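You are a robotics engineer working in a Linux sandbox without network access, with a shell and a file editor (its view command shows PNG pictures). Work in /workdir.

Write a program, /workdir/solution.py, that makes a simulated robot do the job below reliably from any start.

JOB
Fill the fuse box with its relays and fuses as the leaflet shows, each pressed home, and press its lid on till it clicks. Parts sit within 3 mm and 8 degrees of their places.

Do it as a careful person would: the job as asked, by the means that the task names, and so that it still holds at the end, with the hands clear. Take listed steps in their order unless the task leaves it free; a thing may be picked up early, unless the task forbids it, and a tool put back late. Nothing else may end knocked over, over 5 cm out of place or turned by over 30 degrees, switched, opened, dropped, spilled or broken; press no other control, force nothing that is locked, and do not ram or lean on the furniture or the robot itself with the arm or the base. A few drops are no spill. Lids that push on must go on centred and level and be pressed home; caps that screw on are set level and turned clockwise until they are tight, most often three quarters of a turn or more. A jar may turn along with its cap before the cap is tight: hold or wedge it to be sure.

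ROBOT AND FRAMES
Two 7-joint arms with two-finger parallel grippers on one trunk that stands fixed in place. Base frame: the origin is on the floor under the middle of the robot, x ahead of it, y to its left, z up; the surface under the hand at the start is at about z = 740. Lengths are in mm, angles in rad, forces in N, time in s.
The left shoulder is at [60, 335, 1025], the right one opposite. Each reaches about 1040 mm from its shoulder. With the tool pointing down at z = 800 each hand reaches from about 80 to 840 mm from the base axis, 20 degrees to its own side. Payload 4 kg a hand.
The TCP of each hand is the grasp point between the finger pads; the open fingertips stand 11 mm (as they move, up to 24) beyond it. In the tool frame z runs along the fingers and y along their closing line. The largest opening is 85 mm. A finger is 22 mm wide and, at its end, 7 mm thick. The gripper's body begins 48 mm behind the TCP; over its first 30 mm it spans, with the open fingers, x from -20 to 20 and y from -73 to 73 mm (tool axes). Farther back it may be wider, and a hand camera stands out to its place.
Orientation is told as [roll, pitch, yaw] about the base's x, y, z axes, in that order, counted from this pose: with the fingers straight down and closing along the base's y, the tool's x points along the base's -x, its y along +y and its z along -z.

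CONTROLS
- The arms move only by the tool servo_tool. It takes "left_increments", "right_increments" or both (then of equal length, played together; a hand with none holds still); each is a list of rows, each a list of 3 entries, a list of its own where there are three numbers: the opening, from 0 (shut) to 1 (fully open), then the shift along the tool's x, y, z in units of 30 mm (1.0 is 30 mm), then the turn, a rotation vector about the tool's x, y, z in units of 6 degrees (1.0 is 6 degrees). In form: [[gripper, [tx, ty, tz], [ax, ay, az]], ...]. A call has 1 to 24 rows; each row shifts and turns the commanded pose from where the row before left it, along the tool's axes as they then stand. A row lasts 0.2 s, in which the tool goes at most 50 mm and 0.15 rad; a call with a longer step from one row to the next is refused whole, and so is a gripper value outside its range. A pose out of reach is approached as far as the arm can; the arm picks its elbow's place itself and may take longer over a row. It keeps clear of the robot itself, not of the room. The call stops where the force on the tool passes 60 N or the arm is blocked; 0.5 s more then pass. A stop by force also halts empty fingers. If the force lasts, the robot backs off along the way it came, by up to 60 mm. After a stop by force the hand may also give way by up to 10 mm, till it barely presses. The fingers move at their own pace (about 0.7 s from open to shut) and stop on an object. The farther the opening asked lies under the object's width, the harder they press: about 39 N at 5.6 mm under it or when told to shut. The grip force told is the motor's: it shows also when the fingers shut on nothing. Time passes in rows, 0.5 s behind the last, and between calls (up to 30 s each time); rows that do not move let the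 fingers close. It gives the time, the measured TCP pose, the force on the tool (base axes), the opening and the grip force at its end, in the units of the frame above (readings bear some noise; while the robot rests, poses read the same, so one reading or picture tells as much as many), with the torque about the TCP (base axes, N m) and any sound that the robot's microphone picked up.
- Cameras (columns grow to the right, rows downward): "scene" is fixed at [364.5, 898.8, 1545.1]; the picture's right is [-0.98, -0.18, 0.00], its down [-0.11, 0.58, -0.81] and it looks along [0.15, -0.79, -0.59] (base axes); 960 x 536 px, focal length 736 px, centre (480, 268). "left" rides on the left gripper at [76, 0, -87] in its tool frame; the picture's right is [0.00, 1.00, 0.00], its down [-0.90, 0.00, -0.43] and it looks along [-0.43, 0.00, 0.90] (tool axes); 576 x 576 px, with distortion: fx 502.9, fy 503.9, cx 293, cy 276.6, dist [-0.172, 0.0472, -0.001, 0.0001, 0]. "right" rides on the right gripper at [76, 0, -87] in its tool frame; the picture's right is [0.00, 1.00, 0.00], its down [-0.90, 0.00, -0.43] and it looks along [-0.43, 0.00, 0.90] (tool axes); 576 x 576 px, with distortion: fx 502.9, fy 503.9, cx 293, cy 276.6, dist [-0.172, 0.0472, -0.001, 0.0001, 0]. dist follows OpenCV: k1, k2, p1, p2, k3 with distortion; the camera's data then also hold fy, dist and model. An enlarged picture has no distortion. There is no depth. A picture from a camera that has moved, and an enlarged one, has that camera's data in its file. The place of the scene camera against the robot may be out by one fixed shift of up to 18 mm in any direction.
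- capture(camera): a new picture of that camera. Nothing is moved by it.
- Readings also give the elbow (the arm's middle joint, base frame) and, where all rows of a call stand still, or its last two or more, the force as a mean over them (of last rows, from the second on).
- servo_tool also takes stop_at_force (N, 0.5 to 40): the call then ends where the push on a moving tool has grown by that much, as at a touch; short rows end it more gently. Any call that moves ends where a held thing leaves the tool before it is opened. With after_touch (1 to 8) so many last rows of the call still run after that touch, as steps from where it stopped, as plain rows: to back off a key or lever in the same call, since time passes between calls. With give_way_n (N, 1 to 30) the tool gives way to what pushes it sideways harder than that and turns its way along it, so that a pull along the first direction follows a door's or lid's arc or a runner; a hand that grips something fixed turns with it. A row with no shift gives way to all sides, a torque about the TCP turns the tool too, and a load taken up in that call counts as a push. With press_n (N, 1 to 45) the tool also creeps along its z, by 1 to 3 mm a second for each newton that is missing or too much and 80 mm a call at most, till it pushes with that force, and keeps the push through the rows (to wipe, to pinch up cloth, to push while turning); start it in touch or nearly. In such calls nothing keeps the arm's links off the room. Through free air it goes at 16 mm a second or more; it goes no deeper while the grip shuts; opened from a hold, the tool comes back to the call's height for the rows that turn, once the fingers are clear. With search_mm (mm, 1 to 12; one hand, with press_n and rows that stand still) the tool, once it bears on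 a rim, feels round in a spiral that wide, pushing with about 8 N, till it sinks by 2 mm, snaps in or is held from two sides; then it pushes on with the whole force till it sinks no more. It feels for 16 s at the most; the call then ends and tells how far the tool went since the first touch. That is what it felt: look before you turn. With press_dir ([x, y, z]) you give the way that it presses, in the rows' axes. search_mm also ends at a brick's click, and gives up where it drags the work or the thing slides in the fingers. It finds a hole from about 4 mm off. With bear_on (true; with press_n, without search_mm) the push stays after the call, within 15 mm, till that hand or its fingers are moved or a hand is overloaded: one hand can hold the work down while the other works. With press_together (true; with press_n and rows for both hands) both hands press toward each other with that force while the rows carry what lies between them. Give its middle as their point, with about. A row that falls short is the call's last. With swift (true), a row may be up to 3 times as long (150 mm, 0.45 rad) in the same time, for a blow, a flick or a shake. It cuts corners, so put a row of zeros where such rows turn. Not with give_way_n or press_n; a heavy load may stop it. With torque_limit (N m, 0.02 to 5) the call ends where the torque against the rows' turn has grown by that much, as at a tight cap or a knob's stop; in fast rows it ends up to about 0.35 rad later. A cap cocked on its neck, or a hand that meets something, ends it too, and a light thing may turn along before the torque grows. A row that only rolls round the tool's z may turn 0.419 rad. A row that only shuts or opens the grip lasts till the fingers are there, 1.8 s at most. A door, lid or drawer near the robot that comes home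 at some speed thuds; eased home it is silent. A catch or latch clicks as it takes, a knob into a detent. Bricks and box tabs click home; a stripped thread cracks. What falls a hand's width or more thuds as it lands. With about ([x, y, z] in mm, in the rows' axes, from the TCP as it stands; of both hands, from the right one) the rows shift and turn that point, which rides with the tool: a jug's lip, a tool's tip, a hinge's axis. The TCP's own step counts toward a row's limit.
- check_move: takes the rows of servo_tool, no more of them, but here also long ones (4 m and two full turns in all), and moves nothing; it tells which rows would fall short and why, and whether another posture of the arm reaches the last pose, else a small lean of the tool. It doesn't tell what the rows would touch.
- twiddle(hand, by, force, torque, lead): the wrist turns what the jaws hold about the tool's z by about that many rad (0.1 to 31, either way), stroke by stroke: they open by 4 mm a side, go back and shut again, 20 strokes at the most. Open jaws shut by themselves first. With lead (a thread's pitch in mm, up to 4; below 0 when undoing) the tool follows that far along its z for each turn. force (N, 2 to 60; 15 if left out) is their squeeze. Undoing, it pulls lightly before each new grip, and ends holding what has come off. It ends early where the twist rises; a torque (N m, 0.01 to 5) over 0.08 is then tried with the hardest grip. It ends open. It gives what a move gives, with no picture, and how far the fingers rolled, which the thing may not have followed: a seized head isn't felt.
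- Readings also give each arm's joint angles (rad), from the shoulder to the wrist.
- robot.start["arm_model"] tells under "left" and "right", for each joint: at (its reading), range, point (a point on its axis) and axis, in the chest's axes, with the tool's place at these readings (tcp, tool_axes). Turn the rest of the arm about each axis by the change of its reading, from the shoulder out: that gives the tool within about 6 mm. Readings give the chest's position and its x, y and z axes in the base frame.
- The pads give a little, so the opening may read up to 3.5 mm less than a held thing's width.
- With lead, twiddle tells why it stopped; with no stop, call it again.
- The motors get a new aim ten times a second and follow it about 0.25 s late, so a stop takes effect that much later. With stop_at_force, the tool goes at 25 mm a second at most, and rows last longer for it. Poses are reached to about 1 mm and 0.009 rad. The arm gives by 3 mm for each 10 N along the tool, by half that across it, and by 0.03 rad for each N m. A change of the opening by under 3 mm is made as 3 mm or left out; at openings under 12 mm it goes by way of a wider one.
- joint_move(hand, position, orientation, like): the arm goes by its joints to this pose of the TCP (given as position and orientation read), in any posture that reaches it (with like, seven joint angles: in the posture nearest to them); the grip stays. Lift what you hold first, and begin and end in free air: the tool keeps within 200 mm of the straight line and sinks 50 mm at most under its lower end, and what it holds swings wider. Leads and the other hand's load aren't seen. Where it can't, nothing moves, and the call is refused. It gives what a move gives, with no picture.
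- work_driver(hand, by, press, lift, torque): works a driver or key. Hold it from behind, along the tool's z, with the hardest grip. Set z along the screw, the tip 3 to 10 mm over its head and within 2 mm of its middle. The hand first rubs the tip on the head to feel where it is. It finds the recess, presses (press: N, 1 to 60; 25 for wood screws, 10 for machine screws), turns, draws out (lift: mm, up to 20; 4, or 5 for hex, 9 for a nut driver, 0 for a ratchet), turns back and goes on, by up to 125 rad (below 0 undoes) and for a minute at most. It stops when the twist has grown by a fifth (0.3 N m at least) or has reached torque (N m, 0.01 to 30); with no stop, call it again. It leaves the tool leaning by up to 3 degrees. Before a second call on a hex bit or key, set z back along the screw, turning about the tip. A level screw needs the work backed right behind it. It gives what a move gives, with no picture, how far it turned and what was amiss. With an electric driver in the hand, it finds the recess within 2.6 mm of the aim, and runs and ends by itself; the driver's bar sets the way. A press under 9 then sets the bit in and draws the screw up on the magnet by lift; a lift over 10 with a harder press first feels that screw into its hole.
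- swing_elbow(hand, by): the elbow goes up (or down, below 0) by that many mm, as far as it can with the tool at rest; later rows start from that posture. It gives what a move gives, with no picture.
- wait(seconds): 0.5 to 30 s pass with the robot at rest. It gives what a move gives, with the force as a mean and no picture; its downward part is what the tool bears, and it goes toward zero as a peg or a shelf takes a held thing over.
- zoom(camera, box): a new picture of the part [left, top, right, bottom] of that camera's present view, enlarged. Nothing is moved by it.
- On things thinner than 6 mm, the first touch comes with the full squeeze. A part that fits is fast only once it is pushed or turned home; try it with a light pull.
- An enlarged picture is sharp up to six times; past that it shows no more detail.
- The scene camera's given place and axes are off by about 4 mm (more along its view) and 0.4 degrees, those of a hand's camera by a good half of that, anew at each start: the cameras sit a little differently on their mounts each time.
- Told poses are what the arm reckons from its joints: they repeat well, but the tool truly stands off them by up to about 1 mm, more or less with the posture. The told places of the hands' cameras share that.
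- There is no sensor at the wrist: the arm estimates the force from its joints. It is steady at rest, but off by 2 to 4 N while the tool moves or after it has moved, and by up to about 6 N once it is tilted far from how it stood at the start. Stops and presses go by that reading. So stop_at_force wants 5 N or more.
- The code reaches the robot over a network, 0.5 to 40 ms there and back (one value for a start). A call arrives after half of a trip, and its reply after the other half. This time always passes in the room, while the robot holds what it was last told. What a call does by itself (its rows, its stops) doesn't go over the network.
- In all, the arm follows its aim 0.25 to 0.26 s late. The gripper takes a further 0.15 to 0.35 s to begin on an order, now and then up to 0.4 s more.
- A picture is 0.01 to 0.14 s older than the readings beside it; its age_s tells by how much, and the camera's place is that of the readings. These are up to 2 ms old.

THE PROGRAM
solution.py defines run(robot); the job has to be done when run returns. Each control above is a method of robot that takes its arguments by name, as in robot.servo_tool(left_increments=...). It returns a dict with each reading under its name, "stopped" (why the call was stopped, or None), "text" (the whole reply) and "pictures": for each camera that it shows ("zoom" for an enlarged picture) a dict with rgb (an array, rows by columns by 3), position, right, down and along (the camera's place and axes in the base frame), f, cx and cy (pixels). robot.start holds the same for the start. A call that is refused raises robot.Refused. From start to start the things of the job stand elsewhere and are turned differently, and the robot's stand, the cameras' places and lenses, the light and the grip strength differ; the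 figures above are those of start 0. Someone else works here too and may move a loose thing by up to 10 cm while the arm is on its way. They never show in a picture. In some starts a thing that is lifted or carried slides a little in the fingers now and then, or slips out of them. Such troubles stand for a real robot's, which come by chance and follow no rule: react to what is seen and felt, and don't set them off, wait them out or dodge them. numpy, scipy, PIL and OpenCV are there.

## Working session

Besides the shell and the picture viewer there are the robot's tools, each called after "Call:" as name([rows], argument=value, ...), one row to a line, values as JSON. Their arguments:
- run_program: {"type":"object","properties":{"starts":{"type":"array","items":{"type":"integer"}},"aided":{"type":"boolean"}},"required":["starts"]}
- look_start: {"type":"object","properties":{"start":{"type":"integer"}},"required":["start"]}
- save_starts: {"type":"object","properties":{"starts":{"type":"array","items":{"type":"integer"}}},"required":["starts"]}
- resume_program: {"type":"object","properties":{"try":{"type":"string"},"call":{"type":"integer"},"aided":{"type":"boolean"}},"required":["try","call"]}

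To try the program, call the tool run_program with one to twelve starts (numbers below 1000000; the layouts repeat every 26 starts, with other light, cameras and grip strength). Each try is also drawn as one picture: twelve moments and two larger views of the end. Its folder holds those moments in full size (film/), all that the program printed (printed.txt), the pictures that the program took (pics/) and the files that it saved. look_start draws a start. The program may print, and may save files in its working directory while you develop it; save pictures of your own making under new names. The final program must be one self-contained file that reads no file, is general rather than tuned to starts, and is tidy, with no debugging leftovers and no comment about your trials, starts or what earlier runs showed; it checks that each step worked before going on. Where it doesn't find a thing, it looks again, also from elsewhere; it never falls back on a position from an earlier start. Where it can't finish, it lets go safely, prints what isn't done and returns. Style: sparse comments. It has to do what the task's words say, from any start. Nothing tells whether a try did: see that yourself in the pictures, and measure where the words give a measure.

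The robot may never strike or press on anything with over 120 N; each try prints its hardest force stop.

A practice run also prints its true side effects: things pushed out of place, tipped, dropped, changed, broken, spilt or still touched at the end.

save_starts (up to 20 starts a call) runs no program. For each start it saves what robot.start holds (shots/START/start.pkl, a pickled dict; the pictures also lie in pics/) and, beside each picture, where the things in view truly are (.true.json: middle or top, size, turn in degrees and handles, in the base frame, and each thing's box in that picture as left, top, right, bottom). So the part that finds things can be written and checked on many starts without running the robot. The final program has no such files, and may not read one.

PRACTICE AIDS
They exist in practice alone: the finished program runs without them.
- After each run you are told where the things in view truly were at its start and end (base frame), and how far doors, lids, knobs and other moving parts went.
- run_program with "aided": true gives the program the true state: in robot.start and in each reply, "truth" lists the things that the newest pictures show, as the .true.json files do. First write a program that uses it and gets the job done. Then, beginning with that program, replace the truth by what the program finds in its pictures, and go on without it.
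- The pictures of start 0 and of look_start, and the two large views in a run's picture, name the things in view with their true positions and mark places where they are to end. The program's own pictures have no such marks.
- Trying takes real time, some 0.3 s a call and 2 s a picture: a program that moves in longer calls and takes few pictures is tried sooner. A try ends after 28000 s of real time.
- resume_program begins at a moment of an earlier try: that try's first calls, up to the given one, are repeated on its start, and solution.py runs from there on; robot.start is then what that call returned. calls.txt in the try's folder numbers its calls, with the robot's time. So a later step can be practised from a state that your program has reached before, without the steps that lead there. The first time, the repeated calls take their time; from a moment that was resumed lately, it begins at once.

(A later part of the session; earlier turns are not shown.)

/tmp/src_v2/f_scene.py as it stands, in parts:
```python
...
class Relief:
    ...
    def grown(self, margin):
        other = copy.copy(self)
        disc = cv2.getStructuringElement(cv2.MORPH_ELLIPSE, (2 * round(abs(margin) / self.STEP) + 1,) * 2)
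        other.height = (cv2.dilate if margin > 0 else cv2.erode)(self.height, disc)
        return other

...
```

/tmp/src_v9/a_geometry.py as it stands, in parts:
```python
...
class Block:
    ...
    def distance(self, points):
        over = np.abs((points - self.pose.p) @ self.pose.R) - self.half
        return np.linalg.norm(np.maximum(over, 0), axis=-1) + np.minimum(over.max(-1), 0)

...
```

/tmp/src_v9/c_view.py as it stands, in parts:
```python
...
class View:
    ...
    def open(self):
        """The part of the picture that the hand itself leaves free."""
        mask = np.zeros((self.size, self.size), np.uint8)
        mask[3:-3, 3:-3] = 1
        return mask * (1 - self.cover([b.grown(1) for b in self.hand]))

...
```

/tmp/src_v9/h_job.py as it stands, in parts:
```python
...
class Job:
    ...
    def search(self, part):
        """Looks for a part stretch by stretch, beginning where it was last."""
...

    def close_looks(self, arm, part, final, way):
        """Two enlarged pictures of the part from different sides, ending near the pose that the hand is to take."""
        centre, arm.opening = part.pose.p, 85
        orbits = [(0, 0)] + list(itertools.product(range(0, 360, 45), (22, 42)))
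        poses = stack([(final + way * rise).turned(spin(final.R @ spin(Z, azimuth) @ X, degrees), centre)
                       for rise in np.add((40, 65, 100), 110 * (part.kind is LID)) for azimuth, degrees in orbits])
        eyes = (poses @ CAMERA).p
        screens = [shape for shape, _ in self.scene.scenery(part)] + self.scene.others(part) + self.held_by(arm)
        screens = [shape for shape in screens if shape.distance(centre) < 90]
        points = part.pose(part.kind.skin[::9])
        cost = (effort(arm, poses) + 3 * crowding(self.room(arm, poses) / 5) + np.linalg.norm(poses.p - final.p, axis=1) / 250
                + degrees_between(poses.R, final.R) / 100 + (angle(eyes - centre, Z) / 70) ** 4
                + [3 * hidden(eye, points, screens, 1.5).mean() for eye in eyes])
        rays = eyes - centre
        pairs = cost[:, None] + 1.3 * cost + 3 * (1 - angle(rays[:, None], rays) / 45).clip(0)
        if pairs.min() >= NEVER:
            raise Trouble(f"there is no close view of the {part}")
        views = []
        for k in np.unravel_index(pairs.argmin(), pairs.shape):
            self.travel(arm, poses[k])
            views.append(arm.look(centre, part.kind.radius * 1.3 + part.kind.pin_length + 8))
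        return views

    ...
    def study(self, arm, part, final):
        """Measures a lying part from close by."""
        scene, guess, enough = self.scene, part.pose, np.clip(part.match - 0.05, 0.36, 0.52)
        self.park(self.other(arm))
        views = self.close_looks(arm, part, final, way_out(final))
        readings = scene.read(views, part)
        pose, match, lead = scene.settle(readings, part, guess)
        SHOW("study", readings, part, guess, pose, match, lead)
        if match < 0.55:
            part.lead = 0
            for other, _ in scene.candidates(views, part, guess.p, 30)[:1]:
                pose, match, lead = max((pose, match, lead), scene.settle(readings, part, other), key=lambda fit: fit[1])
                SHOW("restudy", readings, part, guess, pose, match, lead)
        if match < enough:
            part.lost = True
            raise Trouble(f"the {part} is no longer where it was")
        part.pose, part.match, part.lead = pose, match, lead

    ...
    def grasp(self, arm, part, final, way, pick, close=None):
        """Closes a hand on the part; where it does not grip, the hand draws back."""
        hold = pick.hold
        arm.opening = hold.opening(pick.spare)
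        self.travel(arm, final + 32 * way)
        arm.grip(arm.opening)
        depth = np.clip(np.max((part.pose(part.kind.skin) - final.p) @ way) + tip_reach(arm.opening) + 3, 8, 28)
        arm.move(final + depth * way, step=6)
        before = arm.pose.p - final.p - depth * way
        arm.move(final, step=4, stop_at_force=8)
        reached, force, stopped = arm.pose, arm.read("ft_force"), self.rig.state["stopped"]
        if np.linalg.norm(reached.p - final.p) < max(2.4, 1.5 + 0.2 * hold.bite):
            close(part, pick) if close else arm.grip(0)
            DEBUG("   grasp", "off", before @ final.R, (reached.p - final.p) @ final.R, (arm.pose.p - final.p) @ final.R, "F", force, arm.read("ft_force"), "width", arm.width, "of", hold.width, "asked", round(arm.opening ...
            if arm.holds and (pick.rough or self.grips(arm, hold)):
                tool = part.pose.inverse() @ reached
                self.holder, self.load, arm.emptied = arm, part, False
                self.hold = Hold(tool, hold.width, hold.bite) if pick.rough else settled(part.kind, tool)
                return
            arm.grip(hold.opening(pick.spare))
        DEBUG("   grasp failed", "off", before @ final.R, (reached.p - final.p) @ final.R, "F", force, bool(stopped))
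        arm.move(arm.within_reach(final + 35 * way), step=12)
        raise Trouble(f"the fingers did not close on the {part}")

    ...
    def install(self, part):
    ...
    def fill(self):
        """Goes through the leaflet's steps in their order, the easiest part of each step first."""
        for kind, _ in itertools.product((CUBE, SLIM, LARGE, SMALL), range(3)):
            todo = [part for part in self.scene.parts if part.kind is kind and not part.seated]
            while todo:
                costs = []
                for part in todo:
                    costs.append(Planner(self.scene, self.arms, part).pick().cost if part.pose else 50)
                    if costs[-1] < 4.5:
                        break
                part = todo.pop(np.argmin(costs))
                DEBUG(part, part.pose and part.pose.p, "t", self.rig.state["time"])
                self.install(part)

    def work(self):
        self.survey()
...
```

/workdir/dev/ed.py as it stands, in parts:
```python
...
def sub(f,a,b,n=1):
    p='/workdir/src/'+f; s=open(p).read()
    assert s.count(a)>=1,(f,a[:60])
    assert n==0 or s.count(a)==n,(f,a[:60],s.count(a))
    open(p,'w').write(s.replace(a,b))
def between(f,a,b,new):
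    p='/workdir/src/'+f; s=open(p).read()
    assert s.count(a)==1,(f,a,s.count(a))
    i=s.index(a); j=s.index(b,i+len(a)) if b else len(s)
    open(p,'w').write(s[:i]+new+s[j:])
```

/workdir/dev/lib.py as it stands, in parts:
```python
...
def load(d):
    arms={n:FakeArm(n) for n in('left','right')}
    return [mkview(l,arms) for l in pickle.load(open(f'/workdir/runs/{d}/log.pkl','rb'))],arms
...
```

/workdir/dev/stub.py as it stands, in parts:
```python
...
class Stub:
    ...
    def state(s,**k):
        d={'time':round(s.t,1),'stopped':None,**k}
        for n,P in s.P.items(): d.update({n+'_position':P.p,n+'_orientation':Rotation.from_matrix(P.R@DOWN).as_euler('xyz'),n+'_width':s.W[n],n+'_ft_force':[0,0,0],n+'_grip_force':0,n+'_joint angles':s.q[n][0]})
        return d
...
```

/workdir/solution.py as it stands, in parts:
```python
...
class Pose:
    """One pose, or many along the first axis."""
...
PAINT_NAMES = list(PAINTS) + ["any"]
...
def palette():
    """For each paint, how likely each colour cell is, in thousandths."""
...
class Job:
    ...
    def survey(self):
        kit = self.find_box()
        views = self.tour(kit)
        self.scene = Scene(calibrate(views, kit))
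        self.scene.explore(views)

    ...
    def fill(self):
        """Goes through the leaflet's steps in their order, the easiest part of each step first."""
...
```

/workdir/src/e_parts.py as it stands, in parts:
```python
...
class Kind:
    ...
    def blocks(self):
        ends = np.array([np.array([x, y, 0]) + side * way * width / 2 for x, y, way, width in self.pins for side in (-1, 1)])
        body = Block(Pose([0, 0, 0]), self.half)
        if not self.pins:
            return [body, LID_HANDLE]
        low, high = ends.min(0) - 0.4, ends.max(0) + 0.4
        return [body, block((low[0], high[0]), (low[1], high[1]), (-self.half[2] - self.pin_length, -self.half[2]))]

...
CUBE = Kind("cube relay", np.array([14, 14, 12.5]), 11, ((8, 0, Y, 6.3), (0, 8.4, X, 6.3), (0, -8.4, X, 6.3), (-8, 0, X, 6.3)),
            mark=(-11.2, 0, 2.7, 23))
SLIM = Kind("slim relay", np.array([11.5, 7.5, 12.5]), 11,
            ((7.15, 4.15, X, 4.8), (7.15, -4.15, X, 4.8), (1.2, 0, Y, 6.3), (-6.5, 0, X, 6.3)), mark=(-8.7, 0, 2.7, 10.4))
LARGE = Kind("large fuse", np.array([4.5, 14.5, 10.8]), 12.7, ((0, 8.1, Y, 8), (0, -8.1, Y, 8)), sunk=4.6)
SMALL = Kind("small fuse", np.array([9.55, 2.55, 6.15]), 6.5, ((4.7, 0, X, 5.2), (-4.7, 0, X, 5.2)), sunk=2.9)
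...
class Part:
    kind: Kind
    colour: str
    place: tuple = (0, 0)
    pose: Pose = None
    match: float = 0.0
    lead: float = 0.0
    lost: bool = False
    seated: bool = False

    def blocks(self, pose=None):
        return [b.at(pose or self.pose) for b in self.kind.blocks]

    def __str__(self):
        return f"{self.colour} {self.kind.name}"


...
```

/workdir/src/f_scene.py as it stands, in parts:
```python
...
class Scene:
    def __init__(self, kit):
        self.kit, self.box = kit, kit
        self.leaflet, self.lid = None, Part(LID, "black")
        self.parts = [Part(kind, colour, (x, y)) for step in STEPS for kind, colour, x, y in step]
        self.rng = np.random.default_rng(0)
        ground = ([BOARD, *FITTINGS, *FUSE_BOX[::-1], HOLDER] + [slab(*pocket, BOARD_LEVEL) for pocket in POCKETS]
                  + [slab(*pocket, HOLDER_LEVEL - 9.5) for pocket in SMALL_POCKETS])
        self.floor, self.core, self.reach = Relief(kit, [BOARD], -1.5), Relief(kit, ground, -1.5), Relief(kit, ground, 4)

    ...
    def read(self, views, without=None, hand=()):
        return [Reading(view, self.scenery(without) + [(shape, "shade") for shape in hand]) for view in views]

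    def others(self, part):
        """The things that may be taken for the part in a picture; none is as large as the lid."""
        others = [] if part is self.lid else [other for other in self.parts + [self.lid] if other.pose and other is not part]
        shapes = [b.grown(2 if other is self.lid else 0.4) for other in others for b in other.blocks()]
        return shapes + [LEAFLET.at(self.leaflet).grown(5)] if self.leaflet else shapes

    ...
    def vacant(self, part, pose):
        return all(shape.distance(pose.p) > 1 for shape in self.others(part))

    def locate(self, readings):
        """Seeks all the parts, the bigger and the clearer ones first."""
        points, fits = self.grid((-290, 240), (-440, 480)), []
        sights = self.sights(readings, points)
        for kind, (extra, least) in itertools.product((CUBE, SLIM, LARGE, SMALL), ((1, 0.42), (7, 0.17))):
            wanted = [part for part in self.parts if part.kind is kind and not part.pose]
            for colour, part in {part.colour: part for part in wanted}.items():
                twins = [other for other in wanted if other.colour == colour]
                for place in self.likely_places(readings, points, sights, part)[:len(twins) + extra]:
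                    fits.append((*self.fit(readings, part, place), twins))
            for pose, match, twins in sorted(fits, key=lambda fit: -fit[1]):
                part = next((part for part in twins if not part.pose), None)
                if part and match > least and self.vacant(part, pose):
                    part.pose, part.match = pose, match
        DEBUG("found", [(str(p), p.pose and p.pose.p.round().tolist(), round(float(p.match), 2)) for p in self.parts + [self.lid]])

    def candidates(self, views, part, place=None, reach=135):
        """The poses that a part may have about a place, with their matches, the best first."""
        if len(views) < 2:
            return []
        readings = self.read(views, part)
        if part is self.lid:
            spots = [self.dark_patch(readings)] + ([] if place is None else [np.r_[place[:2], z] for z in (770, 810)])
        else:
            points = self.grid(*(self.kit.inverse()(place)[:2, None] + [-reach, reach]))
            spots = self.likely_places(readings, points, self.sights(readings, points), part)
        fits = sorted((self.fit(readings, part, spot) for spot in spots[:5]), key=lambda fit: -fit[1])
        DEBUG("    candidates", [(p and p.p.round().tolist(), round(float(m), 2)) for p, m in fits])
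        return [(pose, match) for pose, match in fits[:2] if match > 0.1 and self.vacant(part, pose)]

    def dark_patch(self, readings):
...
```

```bash
cd /workdir; cat > /tmp/e.py <<'E'
exec(open('/workdir/dev/ed.py').read())
sub('f_scene.py','''        self.rng = np.random.default_rng(0)
''','''        self.rng, self.mirages = np.random.default_rng(0), []
''')
sub('f_scene.py','''        return all(shape.distance(pose.p) > 1 for shape in self.others(part))
''','''        return all(shape.distance(pose.p) > 1 for shape in self.others(part) + self.mirages)
''')
sub('f_scene.py','''        return [(pose, match) for pose, match in fits[:2] if match > 0.1 and self.vacant(part, pose)]
''','''        return [(pose, match) for pose, match in fits if match > 0.1 and self.vacant(part, pose)][:2]
''')
sub('e_parts.py','''    lost: bool = False
''','''    lost: bool = False
    felt: bool = False
''')
sub('h_job.py','''                self.holder, self.load, arm.emptied = arm, part, False
''','''                self.holder, self.load, arm.emptied, part.felt = arm, part, False, True
''')
sub('h_job.py','''    def close_looks(self''','''    def look_elsewhere(self, part):
        """What no hand could get hold of may be something that only looks like the part."""
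        pose = part.pose
        self.scene.mirages.append(part.blocks()[0].grown(8))
        try:
            self.search(part)
        except Trouble:
            part.pose, part.lost = pose, True
            self.scene.mirages.pop()

    def close_looks(self''')
sub('h_job.py','''        for kind, _ in itertools.product((CUBE, SLIM, LARGE, SMALL), range(3)):''','''        for kind, attempt in itertools.product((CUBE, SLIM, LARGE, SMALL), range(4)):''')
sub('h_job.py','''                self.install(part)

    def work''','''                if attempt == 2 and part.pose and not part.felt:
                    self.look_elsewhere(part)
                self.install(part)

    def work''')
E
python /tmp/e.py; cat dev/mk.sh dev/lidmk.sh; grep -n "class Trouble" -A6 src/*.py; grep -n "def call" -A32 src/b_arm.py
```

```text
cd /workdir; cat src/*.py dev/dbg.py dev/main.py > solution.py; python -c "import ast;ast.parse(open('solution.py').read())"; python -m pyflakes solution.py 2>/dev/null | head
cd /workdir; cat src/*.py dev/dbg.py dev/main.py dev/t_lid.py - > solution.py
src/b_arm.py:9:class Trouble(Exception):
src/b_arm.py-10-    """A step did not work."""
src/b_arm.py-11-
src/b_arm.py-12-
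src/b_arm.py-13-class Stuck(Trouble):
src/b_arm.py-14-    """The fingers cannot get at a part."""
src/b_arm.py-15-
244:    def call(self, control, **arguments):
245-        try:
246-            self.state = getattr(self.robot, control)(**arguments)
247-        except self.robot.Refused as refusal:
248-            raise Trouble(f"{control} was refused: {refusal}") from refusal
249-        self.heard |= any(sound in str(self.state.get("heard")) for sound in ("snap", "click"))
250-        return self.state
```

```bash
cd /workdir; cat > /tmp/e.py <<'E'
exec(open('/workdir/dev/ed.py').read())
between('h_job.py','    def look_elsewhere(self','    def close_looks(self','')
sub('h_job.py','(CUBE, SLIM, LARGE, SMALL), range(4))','(CUBE, SLIM, LARGE, SMALL), range(3))')
sub('h_job.py','''                    self.look_elsewhere(part)
''','''                    self.scene.dismiss(part)
''')
sub('f_scene.py','''    def locate(self''','''    def dismiss(self, part):
        """What no hand could get hold of may only look like the part, which is then to be sought elsewhere."""
        self.mirages.append(part.blocks()[0].grown(8))
        part.lost = True

    def locate(self''')
E
cat dev/ed.py; python /tmp/e.py; diff -r /tmp/src_v9 src
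```

```text
import re
def sub(f,a,b,n=1):
    p='/workdir/src/'+f; s=open(p).read()
    assert s.count(a)>=1,(f,a[:60])
    assert n==0 or s.count(a)==n,(f,a[:60],s.count(a))
    open(p,'w').write(s.replace(a,b))
def between(f,a,b,new):
    p='/workdir/src/'+f; s=open(p).read()
    assert s.count(a)==1,(f,a,s.count(a))
    i=s.index(a); j=s.index(b,i+len(a)) if b else len(s)
    open(p,'w').write(s[:i]+new+s[j:])
diff -r /tmp/src_v9/e_parts.py src/e_parts.py
74a75
>     felt: bool = False
96c97
< PAINT_NAMES = list(PAINTS) + ["any"]
---
> PAINT_NAMES = list(PAINTS) + ["pocket", "any"]
117c118,119
<     table[-1] = table[:-1].mean(0)
---
>     table[-1] = table[:-2].mean(0)
>     table[-2] = np.maximum(*(table[PAINT_NAMES.index(paint)] for paint in ("shade", "board")))
diff -r /tmp/src_v9/f_scene.py src/f_scene.py
41c41
<         self.rng = np.random.default_rng(0)
---
>         self.rng, self.mirages = np.random.default_rng(0), []
65c65,66
<         fixed += [(slab(*pocket, HOLDER_LEVEL + 0.1), "shade") for pocket in POCKETS + SMALL_POCKETS]
---
>         fixed += [(slab(*pocket, HOLDER_LEVEL + 0.1), "pocket") for pocket in POCKETS]
>         fixed += [(slab(*pocket, HOLDER_LEVEL + 0.1), "shade") for pocket in SMALL_POCKETS]
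168c169,174
<         return all(shape.distance(pose.p) > 1 for shape in self.others(part))
---
>         return all(shape.distance(pose.p) > 1 for shape in self.others(part) + self.mirages)
> 
>     def dismiss(self, part):
>         """What no hand could get hold of may only look like the part, which is then to be sought elsewhere."""
>         self.mirages.append(part.blocks()[0].grown(8))
>         part.lost = True
198c204
<         return [(pose, match) for pose, match in fits[:2] if match > 0.1 and self.vacant(part, pose)]
---
>         return [(pose, match) for pose, match in fits if match > 0.1 and self.vacant(part, pose)][:2]
diff -r /tmp/src_v9/h_job.py src/h_job.py
321c321
<                 self.holder, self.load, arm.emptied = arm, part, False
---
>                 self.holder, self.load, arm.emptied, part.felt = arm, part, False, True
569c569
<         for kind, _ in itertools.product((CUBE, SLIM, LARGE, SMALL), range(3)):
---
>         for kind, attempt in itertools.product((CUBE, SLIM, LARGE, SMALL), range(3)):
578a579,580
>                 if attempt == 2 and part.pose and not part.felt:
>                     self.scene.dismiss(part)
```

```bash
cd /workdir; cat src/*.py dev/dbg.py dev/main.py - > solution.py <<'E'

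def _run(robot):
    job = Job(robot); job.survey(); sc = job.scene; part = sc.parts[-1]
    old = sc.kit.p[0] < 620
    if old: palette()[-2] = palette()[PAINT_NAMES.index('shade')]
    part.pose = Pose([663, 129, 758] if old else [714, 177, 756], part.pose.R); part.match = 0.56
    for p in sc.parts[:-1]: p.seated = True
    job.fill()
    print('seated', part.seated, job.rig.state['time'])
E
```

```text
(no output)
```

Call:
run_program(starts=[121,125])

```text
start 121: the program ran to its end; ended at 292 s after 133 calls; force stops 0; side effects: none; picture: runs/044_start121/film.png
truly, at the start (base frame, mm): black cube relay middle [663.0, 78.0, 772.0], turned -90.0 degrees; green cube relay middle [711.0, 190.0, 762.0], turned 26.0 degrees; black cube relay middle [716.0, 41.0, 762.0], turned -12.0 degrees; grey cube relay middle [703.0, 121.0, 762.0], turned -7.0 degrees; blue slim relay middle [722.0, -73.0, 754.0], turned 0.0 degrees; brown slim relay middle [731.0, 81.0, 748.0], turned 105.0 degrees; large orange fuse middle [495.0, 152.0, 752.0], turned 125.0 degrees; large red fuse middle [477.0, -34.0, 748.0], turned 142.0 degrees; large green fuse middle [498.0, 60.0, 752.0], turned 135.0 degrees; small red fuse middle [502.0, 94.0, 751.0], turned -126.0 degrees; small blue fuse middle [649.0, 240.0, 743.0], turned 144.0 degrees; small yellow fuse middle [576.0, -10.0, 751.0], turned 164.0 degrees; small white fuse middle [521.0, -8.0, 751.0], turned -168.0 degrees; small red fuse middle [513.0, -95.0, 751.0], turned 10.0 degrees; small purple fuse middle [513.0, 235.0, 743.0], turned -95.0 degrees; small blue fuse middle [470.0, 224.0, 743.0], turned 12.0 degrees
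truly, at the end (base frame, mm): black cube relay middle [663.0, 78.0, 772.0], turned -90.0 degrees; green cube relay middle [711.0, 190.0, 762.0], turned 26.0 degrees; grey cube relay middle [703.0, 121.0, 762.0], turned -7.0 degrees; blue slim relay middle [722.0, -73.0, 754.0], turned 0.0 degrees; brown slim relay middle [731.0, 81.0, 748.0], turned 105.0 degrees; large orange fuse middle [495.0, 152.0, 752.0], turned 125.0 degrees; large red fuse middle [477.0, -34.0, 748.0], turned 142.0 degrees; large green fuse middle [498.0, 60.0, 752.0], turned 135.0 degrees; small red fuse middle [502.0, 94.0, 751.0], turned -126.0 degrees; small blue fuse middle [649.0, 240.0, 743.0], turned 144.0 degrees; small yellow fuse middle [576.0, -10.0, 751.0], turned 164.0 degrees; small white fuse middle [521.0, -8.0, 751.0], turned -168.0 degrees; small red fuse middle [513.0, -95.0, 751.0], turned 10.0 degrees; small purple fuse middle [513.0, 235.0, 743.0], turned -95.0 degrees; small blue fuse middle [560.0, -215.0, 784.0], turned -90.0 degrees; fuse box lid middle [668.0, -374.0, 775.0], turned -31.0 degrees
seated True 291.6

start 125: the program ran to its end; ended at 385 s after 188 calls; force stops 0; side effects: none; picture: runs/044_start125/film.png
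truly, at the start (base frame, mm): black cube relay middle [804.0, -20.0, 754.0], turned 114.0 degrees; green cube relay middle [713.0, 228.0, 772.0], turned -90.0 degrees; black cube relay middle [792.0, 32.0, 754.0], turned -141.0 degrees; grey cube relay middle [768.0, 150.0, 762.0], turned 16.0 degrees; blue slim relay middle [652.0, 32.0, 756.0], turned -64.0 degrees; brown slim relay middle [778.0, -121.0, 751.0], turned 0.0 degrees; large orange fuse middle [552.0, 210.0, 752.0], turned 90.0 degrees; large red fuse middle [648.0, 278.0, 748.0], turned 131.0 degrees; large green fuse middle [550.0, 272.0, 750.0], turned 85.0 degrees; small red fuse middle [553.0, 154.0, 751.0], turned 75.0 degrees; small blue fuse middle [516.0, 40.0, 743.0], turned -59.0 degrees; small yellow fuse middle [509.0, 281.0, 743.0], turned -107.0 degrees; small white fuse middle [531.0, 114.0, 743.0], turned -102.0 degrees; small red fuse middle [534.0, -5.0, 745.0], turned 138.0 degrees; small purple fuse middle [605.0, 287.0, 743.0], turned 40.0 degrees; small blue fuse middle [555.0, 65.0, 751.0], turned 36.0 degrees
truly, at the end (base frame, mm): black cube relay middle [804.0, -20.0, 754.0], turned 114.0 degrees; green cube relay middle [713.0, 228.0, 772.0], turned -90.0 degrees; black cube relay middle [792.0, 32.0, 754.0], turned -141.0 degrees; grey cube relay middle [768.0, 150.0, 762.0], turned 16.0 degrees; blue slim relay middle [652.0, 32.0, 756.0], turned -64.0 degrees; brown slim relay middle [778.0, -121.0, 751.0], turned 0.0 degrees; large orange fuse middle [552.0, 210.0, 752.0], turned 90.0 degrees; large red fuse middle [648.0, 279.0, 747.0], turned 128.0 degrees; large green fuse middle [550.0, 272.0, 750.0], turned 85.0 degrees; small red fuse middle [553.0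, 154.0, 751.0], turned 75.0 degrees; small blue fuse middle [516.0, 40.0, 743.0], turned -59.0 degrees; small yellow fuse middle [509.0, 281.0, 743.0], turned -107.0 degrees; small white fuse middle [531.0, 114.0, 743.0], turned -102.0 degrees; small red fuse middle [534.0, -5.0, 745.0], turned 138.0 degrees; small purple fuse middle [605.0, 287.0, 743.0], turned 40.0 degrees; small blue fuse middle [609.0, -165.0, 784.0], turned 90.0 degrees
seated True 384.7
```

```bash
cd /workdir; grep -v "free 0" runs/044_start121/debug.txt | cut -c1-220 | sed -n 5,45p; grep -v "free 0" runs/044_start125/debug.txt | cut -c1-220 | sed -n 7,30p
```

```text
blue small fuse [663. 129. 758.] t 83.7
   #0 study shift [ 0.25 -1.7  -7.48] turn [-0.01  0.14 -7.17] flip 180 match 0.72 lead 0.001
  TROUBLE there is no room to take the blue small fuse 116.5 
  TROUBLE there is no room to take the blue small fuse 116.5 
  TROUBLE there is no room to take the blue small fuse 116.5 
  TROUBLE there is no room to take the blue small fuse 116.5 
  TROUBLE there is no room to take the blue small fuse 116.5 
  TROUBLE there is no room to take the blue small fuse 116.5 
  TROUBLE there is no room to take the blue small fuse 116.5 
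  TROUBLE there is no room to take the blue small fuse 116.5 
blue small fuse [663.25 127.3  750.52] t 116.5
   #1 study shift [ 0.15 -0.08 -0.05] turn [ 0.    0.   -6.03] flip 0 match 0.68 lead 0.001
  TROUBLE there is no room to take the blue small fuse 132.6 
  TROUBLE there is no room to take the blue small fuse 132.6 
  TROUBLE there is no room to take the blue small fuse 132.6 
  TROUBLE there is no room to take the blue small fuse 132.6 
  TROUBLE there is no room to take the blue small fuse 132.6 
  TROUBLE there is no room to take the blue small fuse 132.6 
  TROUBLE there is no room to take the blue small fuse 132.6 
  TROUBLE there is no room to take the blue small fuse 132.6 
blue small fuse [663.4  127.22 750.47] t 132.6
    candidates [([604.0, 149.0, 754.0], 0.24), ([651.0, 237.0, 743.0], 0.2), ([657.0, 129.0, 767.0], 0.07), ([657.0, 178.0, 767.0], 0.06), ([657.0, 29.0, 765.0], 0.02)]
   #2 study shift [-0.68  0.81  0.13] turn [ 0.01 -0.06 -2.66] flip 180 match 0.19 lead 0.100
    candidates [([601.0, 143.0, 802.0], 0.41), ([602.0, 148.0, 802.0], 0.4), (None, 0.0), (None, 0.0), (None, 0.0)]
   #3 restudy shift [-2.53 -4.93 45.22] turn [-3.58  7.12 -6.48] flip 179 match 0.81 lead 0.013
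   #4 study shift [  2.54  -2.44 -38.63] turn [ 3.14 -7.38 -0.45] flip 0 match 0.19 lead 0.020
    candidates [([604.0, 151.0, 761.0], 0.43), ([603.0, 115.0, 771.0], 0.39), ([601.0, 171.0, 778.0], 0.06), ([603.0, 136.0, 780.0], -0.11), ([571.0, 115.0, 742.0], -0.31)]
   #5 restudy shift [  4.22   4.25 -45.19] turn [ 3.71 -7.12  8.49] flip 179 match 0.41 lead 0.017
  TROUBLE the blue small fuse is no longer where it was 181.4 
    candidates [([467.0, 223.0, 743.0], 0.61), ([604.0, 147.0, 754.0], 0.27), ([660.0, 30.0, 762.0], 0.21), ([657.0, 178.0, 767.0], 0.06), ([657.0, 129.0, 767.0], 0.05)]
   #6 study shift [-0.23  0.25  0.05] turn [-1.03 -1.6  -0.54] flip 0 match 0.63 lead 0.100
   #7 study shift [0.08 0.05 0.02] turn [ 0.    0.   -0.21] flip 180 match 0.61 lead 0.100
  pick left 4.1  w 19.1 bite 4.2 spare 3.5 tilt 0.0
   grasp off [ 0.46 -0.29  0.34] [-0.56 -0.31 -0.16] [-0.56 -0.31 -0.36] F [0.2, 0.6, 0.0] [0.4, 0.7, 0.1] width 19.2 of 19.1 asked 16.1 grip 17.3 False
  costs [   6.  1016.2    3.2] doubt 0
   #8 held shift [0.34 0.19 0.35] turn [ 0.22 -2.75  0.19] flip 0 match 0.87 lead 0.082
  hand over to right 4.4 w 5.1 bite 2.6 giver bite 3.7
   grasp off [-0.69 -0.33  1.  ] [ 0.98  0.09 -0.04] [ 0.85 -0.03 -0.06] F [-1.0, -1.6, 1.0] [-0.8, 1.0, 0.0] width 5.2 of 5.1 asked 0 grip 28.2 False
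  costs [6.  2.  3.2] doubt 0
   box [-0.2  -0.23  0.11] [-0.09  0.23 -0.96] 0.47
   over [ -0.84  -0.25 -13.35] [ 2.08  0.94 -1.59] tilt 0.0 bite 2.5 grip 28.4
blue small fuse [714. 177. 756.] t 91.6
   #0 study shift [ 0.17 -0.12 -5.49] turn [ -0.06  -0.06 -14.86] flip 180 match 0.03 lead 0.003
    candidates [(None, 0.0), (None, 0.0), (None, 0.0), (None, 0.0), (None, 0.0)]
  TROUBLE the blue small fuse is no longer where it was 123.2 
    candidates [(None, 0.0), ([651.0, 43.0, 766.0], -0.09), ([579.0, 48.0, 743.0], -0.19), ([579.0, 48.0, 744.0], -0.2), ([642.0, 255.0, 741.0], -0.37)]
    candidates [(None, 0.0), (None, 0.0), (None, 0.0), ([656.0, 56.0, 779.0], -0.13), ([644.0, 67.0, 745.0], -0.33)]
    candidates [([552.0, 63.0, 750.0], 0.44), (None, 0.0), (None, 0.0), (None, 0.0), ([651.0, 266.0, 745.0], -0.23)]
   #1 study shift [0.08 0.74 0.04] turn [0.16 0.48 0.37] flip 0 match 0.53 lead 0.100
    candidates [([552.0, 63.0, 750.0], 0.63), (None, 0.0), ([582.0, 44.0, 774.0], -0.17), ([560.0, 31.0, 789.0], -0.19), ([577.0, 39.0, 774.0], -0.2)]
   #2 restudy shift [0.08 0.74 0.04] turn [0.16 0.48 0.37] flip 0 match 0.53 lead 0.100
   #3 study shift [-0.18  0.02  0.21] turn [ 0.  -0.   0.1] flip 180 match 0.45 lead 0.100
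    candidates [([552.0, 63.0, 750.0], 0.62), (None, 0.0), ([588.0, 49.0, 779.0], -0.02), ([554.0, 32.0, 785.0], -0.19), ([578.0, 38.0, 774.0], -0.2)]
   #4 restudy shift [ 0.01 -0.37  0.01] turn [ 0.   -0.   -0.33] flip 0 match 0.47 lead 0.082
  TROUBLE the blue small fuse is no longer where it was 197.6 
    candidates [([552.0, 63.0, 750.0], 0.47), ([514.0, 42.0, 743.0], 0.18), ([588.0, -39.0, 789.0], -0.11), ([649.0, 34.0, 757.0], -0.15), ([551.0, -72.0, 743.0], -0.62)]
   #5 study shift [-0.21  0.86  0.61] turn [ 0.14 -0.46  0.69] flip 0 match 0.64 lead 0.100
   #6 study shift [ 0.49  0.4  -0.12] turn [-0.   -0.   -0.95] flip 0 match 0.45 lead 0.100
    candidates [([552.0, 63.0, 750.0], 0.59), (None, 0.0), (None, 0.0), ([584.0, 44.0, 774.0], -0.15), ([577.0, 38.0, 774.0], -0.22)]
   #7 restudy shift [0.47 0.4  0.15] turn [-0.   -0.   -1.06] flip 179 match 0.46 lead 0.080
  TROUBLE the blue small fuse is no longer where it was 231.4 
    candidates [([552.0, 63.0, 750.0], 0.47), ([515.0, 42.0, 743.0], 0.17), ([586.0, -38.0, 790.0], -0.11), ([652.0, 35.0, 753.0], -0.13), ([551.0, -70.0, 743.0], -0.65)]
   #8 study shift [-0.22  1.02  0.33] turn [ 0.12 -0.45  0.14] flip 0 match 0.69 lead 0.100
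   #9 study shift [ 0.13 -0.46  0.21] turn [ 0.   -0.    0.97] flip 179 match 0.57 lead 0.100
  pick left 6.6  w 19.1 bite 4.2 spare 5.5 tilt 0.0
```

```bash
cd /workdir; cat > /tmp/e.py <<'E'
exec(open('/workdir/dev/ed.py').read())
sub('h_job.py','''        if match < enough:
''','''        if match < (enough if np.linalg.norm(pose.p - guess.p) > 1.5 else 0.38):
''')
E
python /tmp/e.py; bash dev/mk.sh; ls -d runs/*start2 runs/*start28 runs/*start54 runs/*start80 2>/dev/null; python - <<'E'
import json,glob
for f in glob.glob('/workdir/shots/2/pics/*scene.true.json'):
    for t in json.load(open(f))['things']:
        if 'purple' in t['name'] or 'fuse box' in t['name'] or 'holder' in t['name'] or 'board' in t['name']: print(t)
E
```

```text
runs/017_start2
runs/021_start2
runs/027_start28
runs/028_start28
runs/029_start28
runs/030_start28
runs/031_start28
runs/032_start28
runs/033_start28
{'name': 'small purple fuse', 'centre': [588.0, 19.0, 768.0], 'size': [5.0, 19.0, 19.0], 'yaw': -77.0, 'tilt': 1, 'foot_top_z': [758.0, 777.0], 'box': [441, 299, 453, 307]}
```

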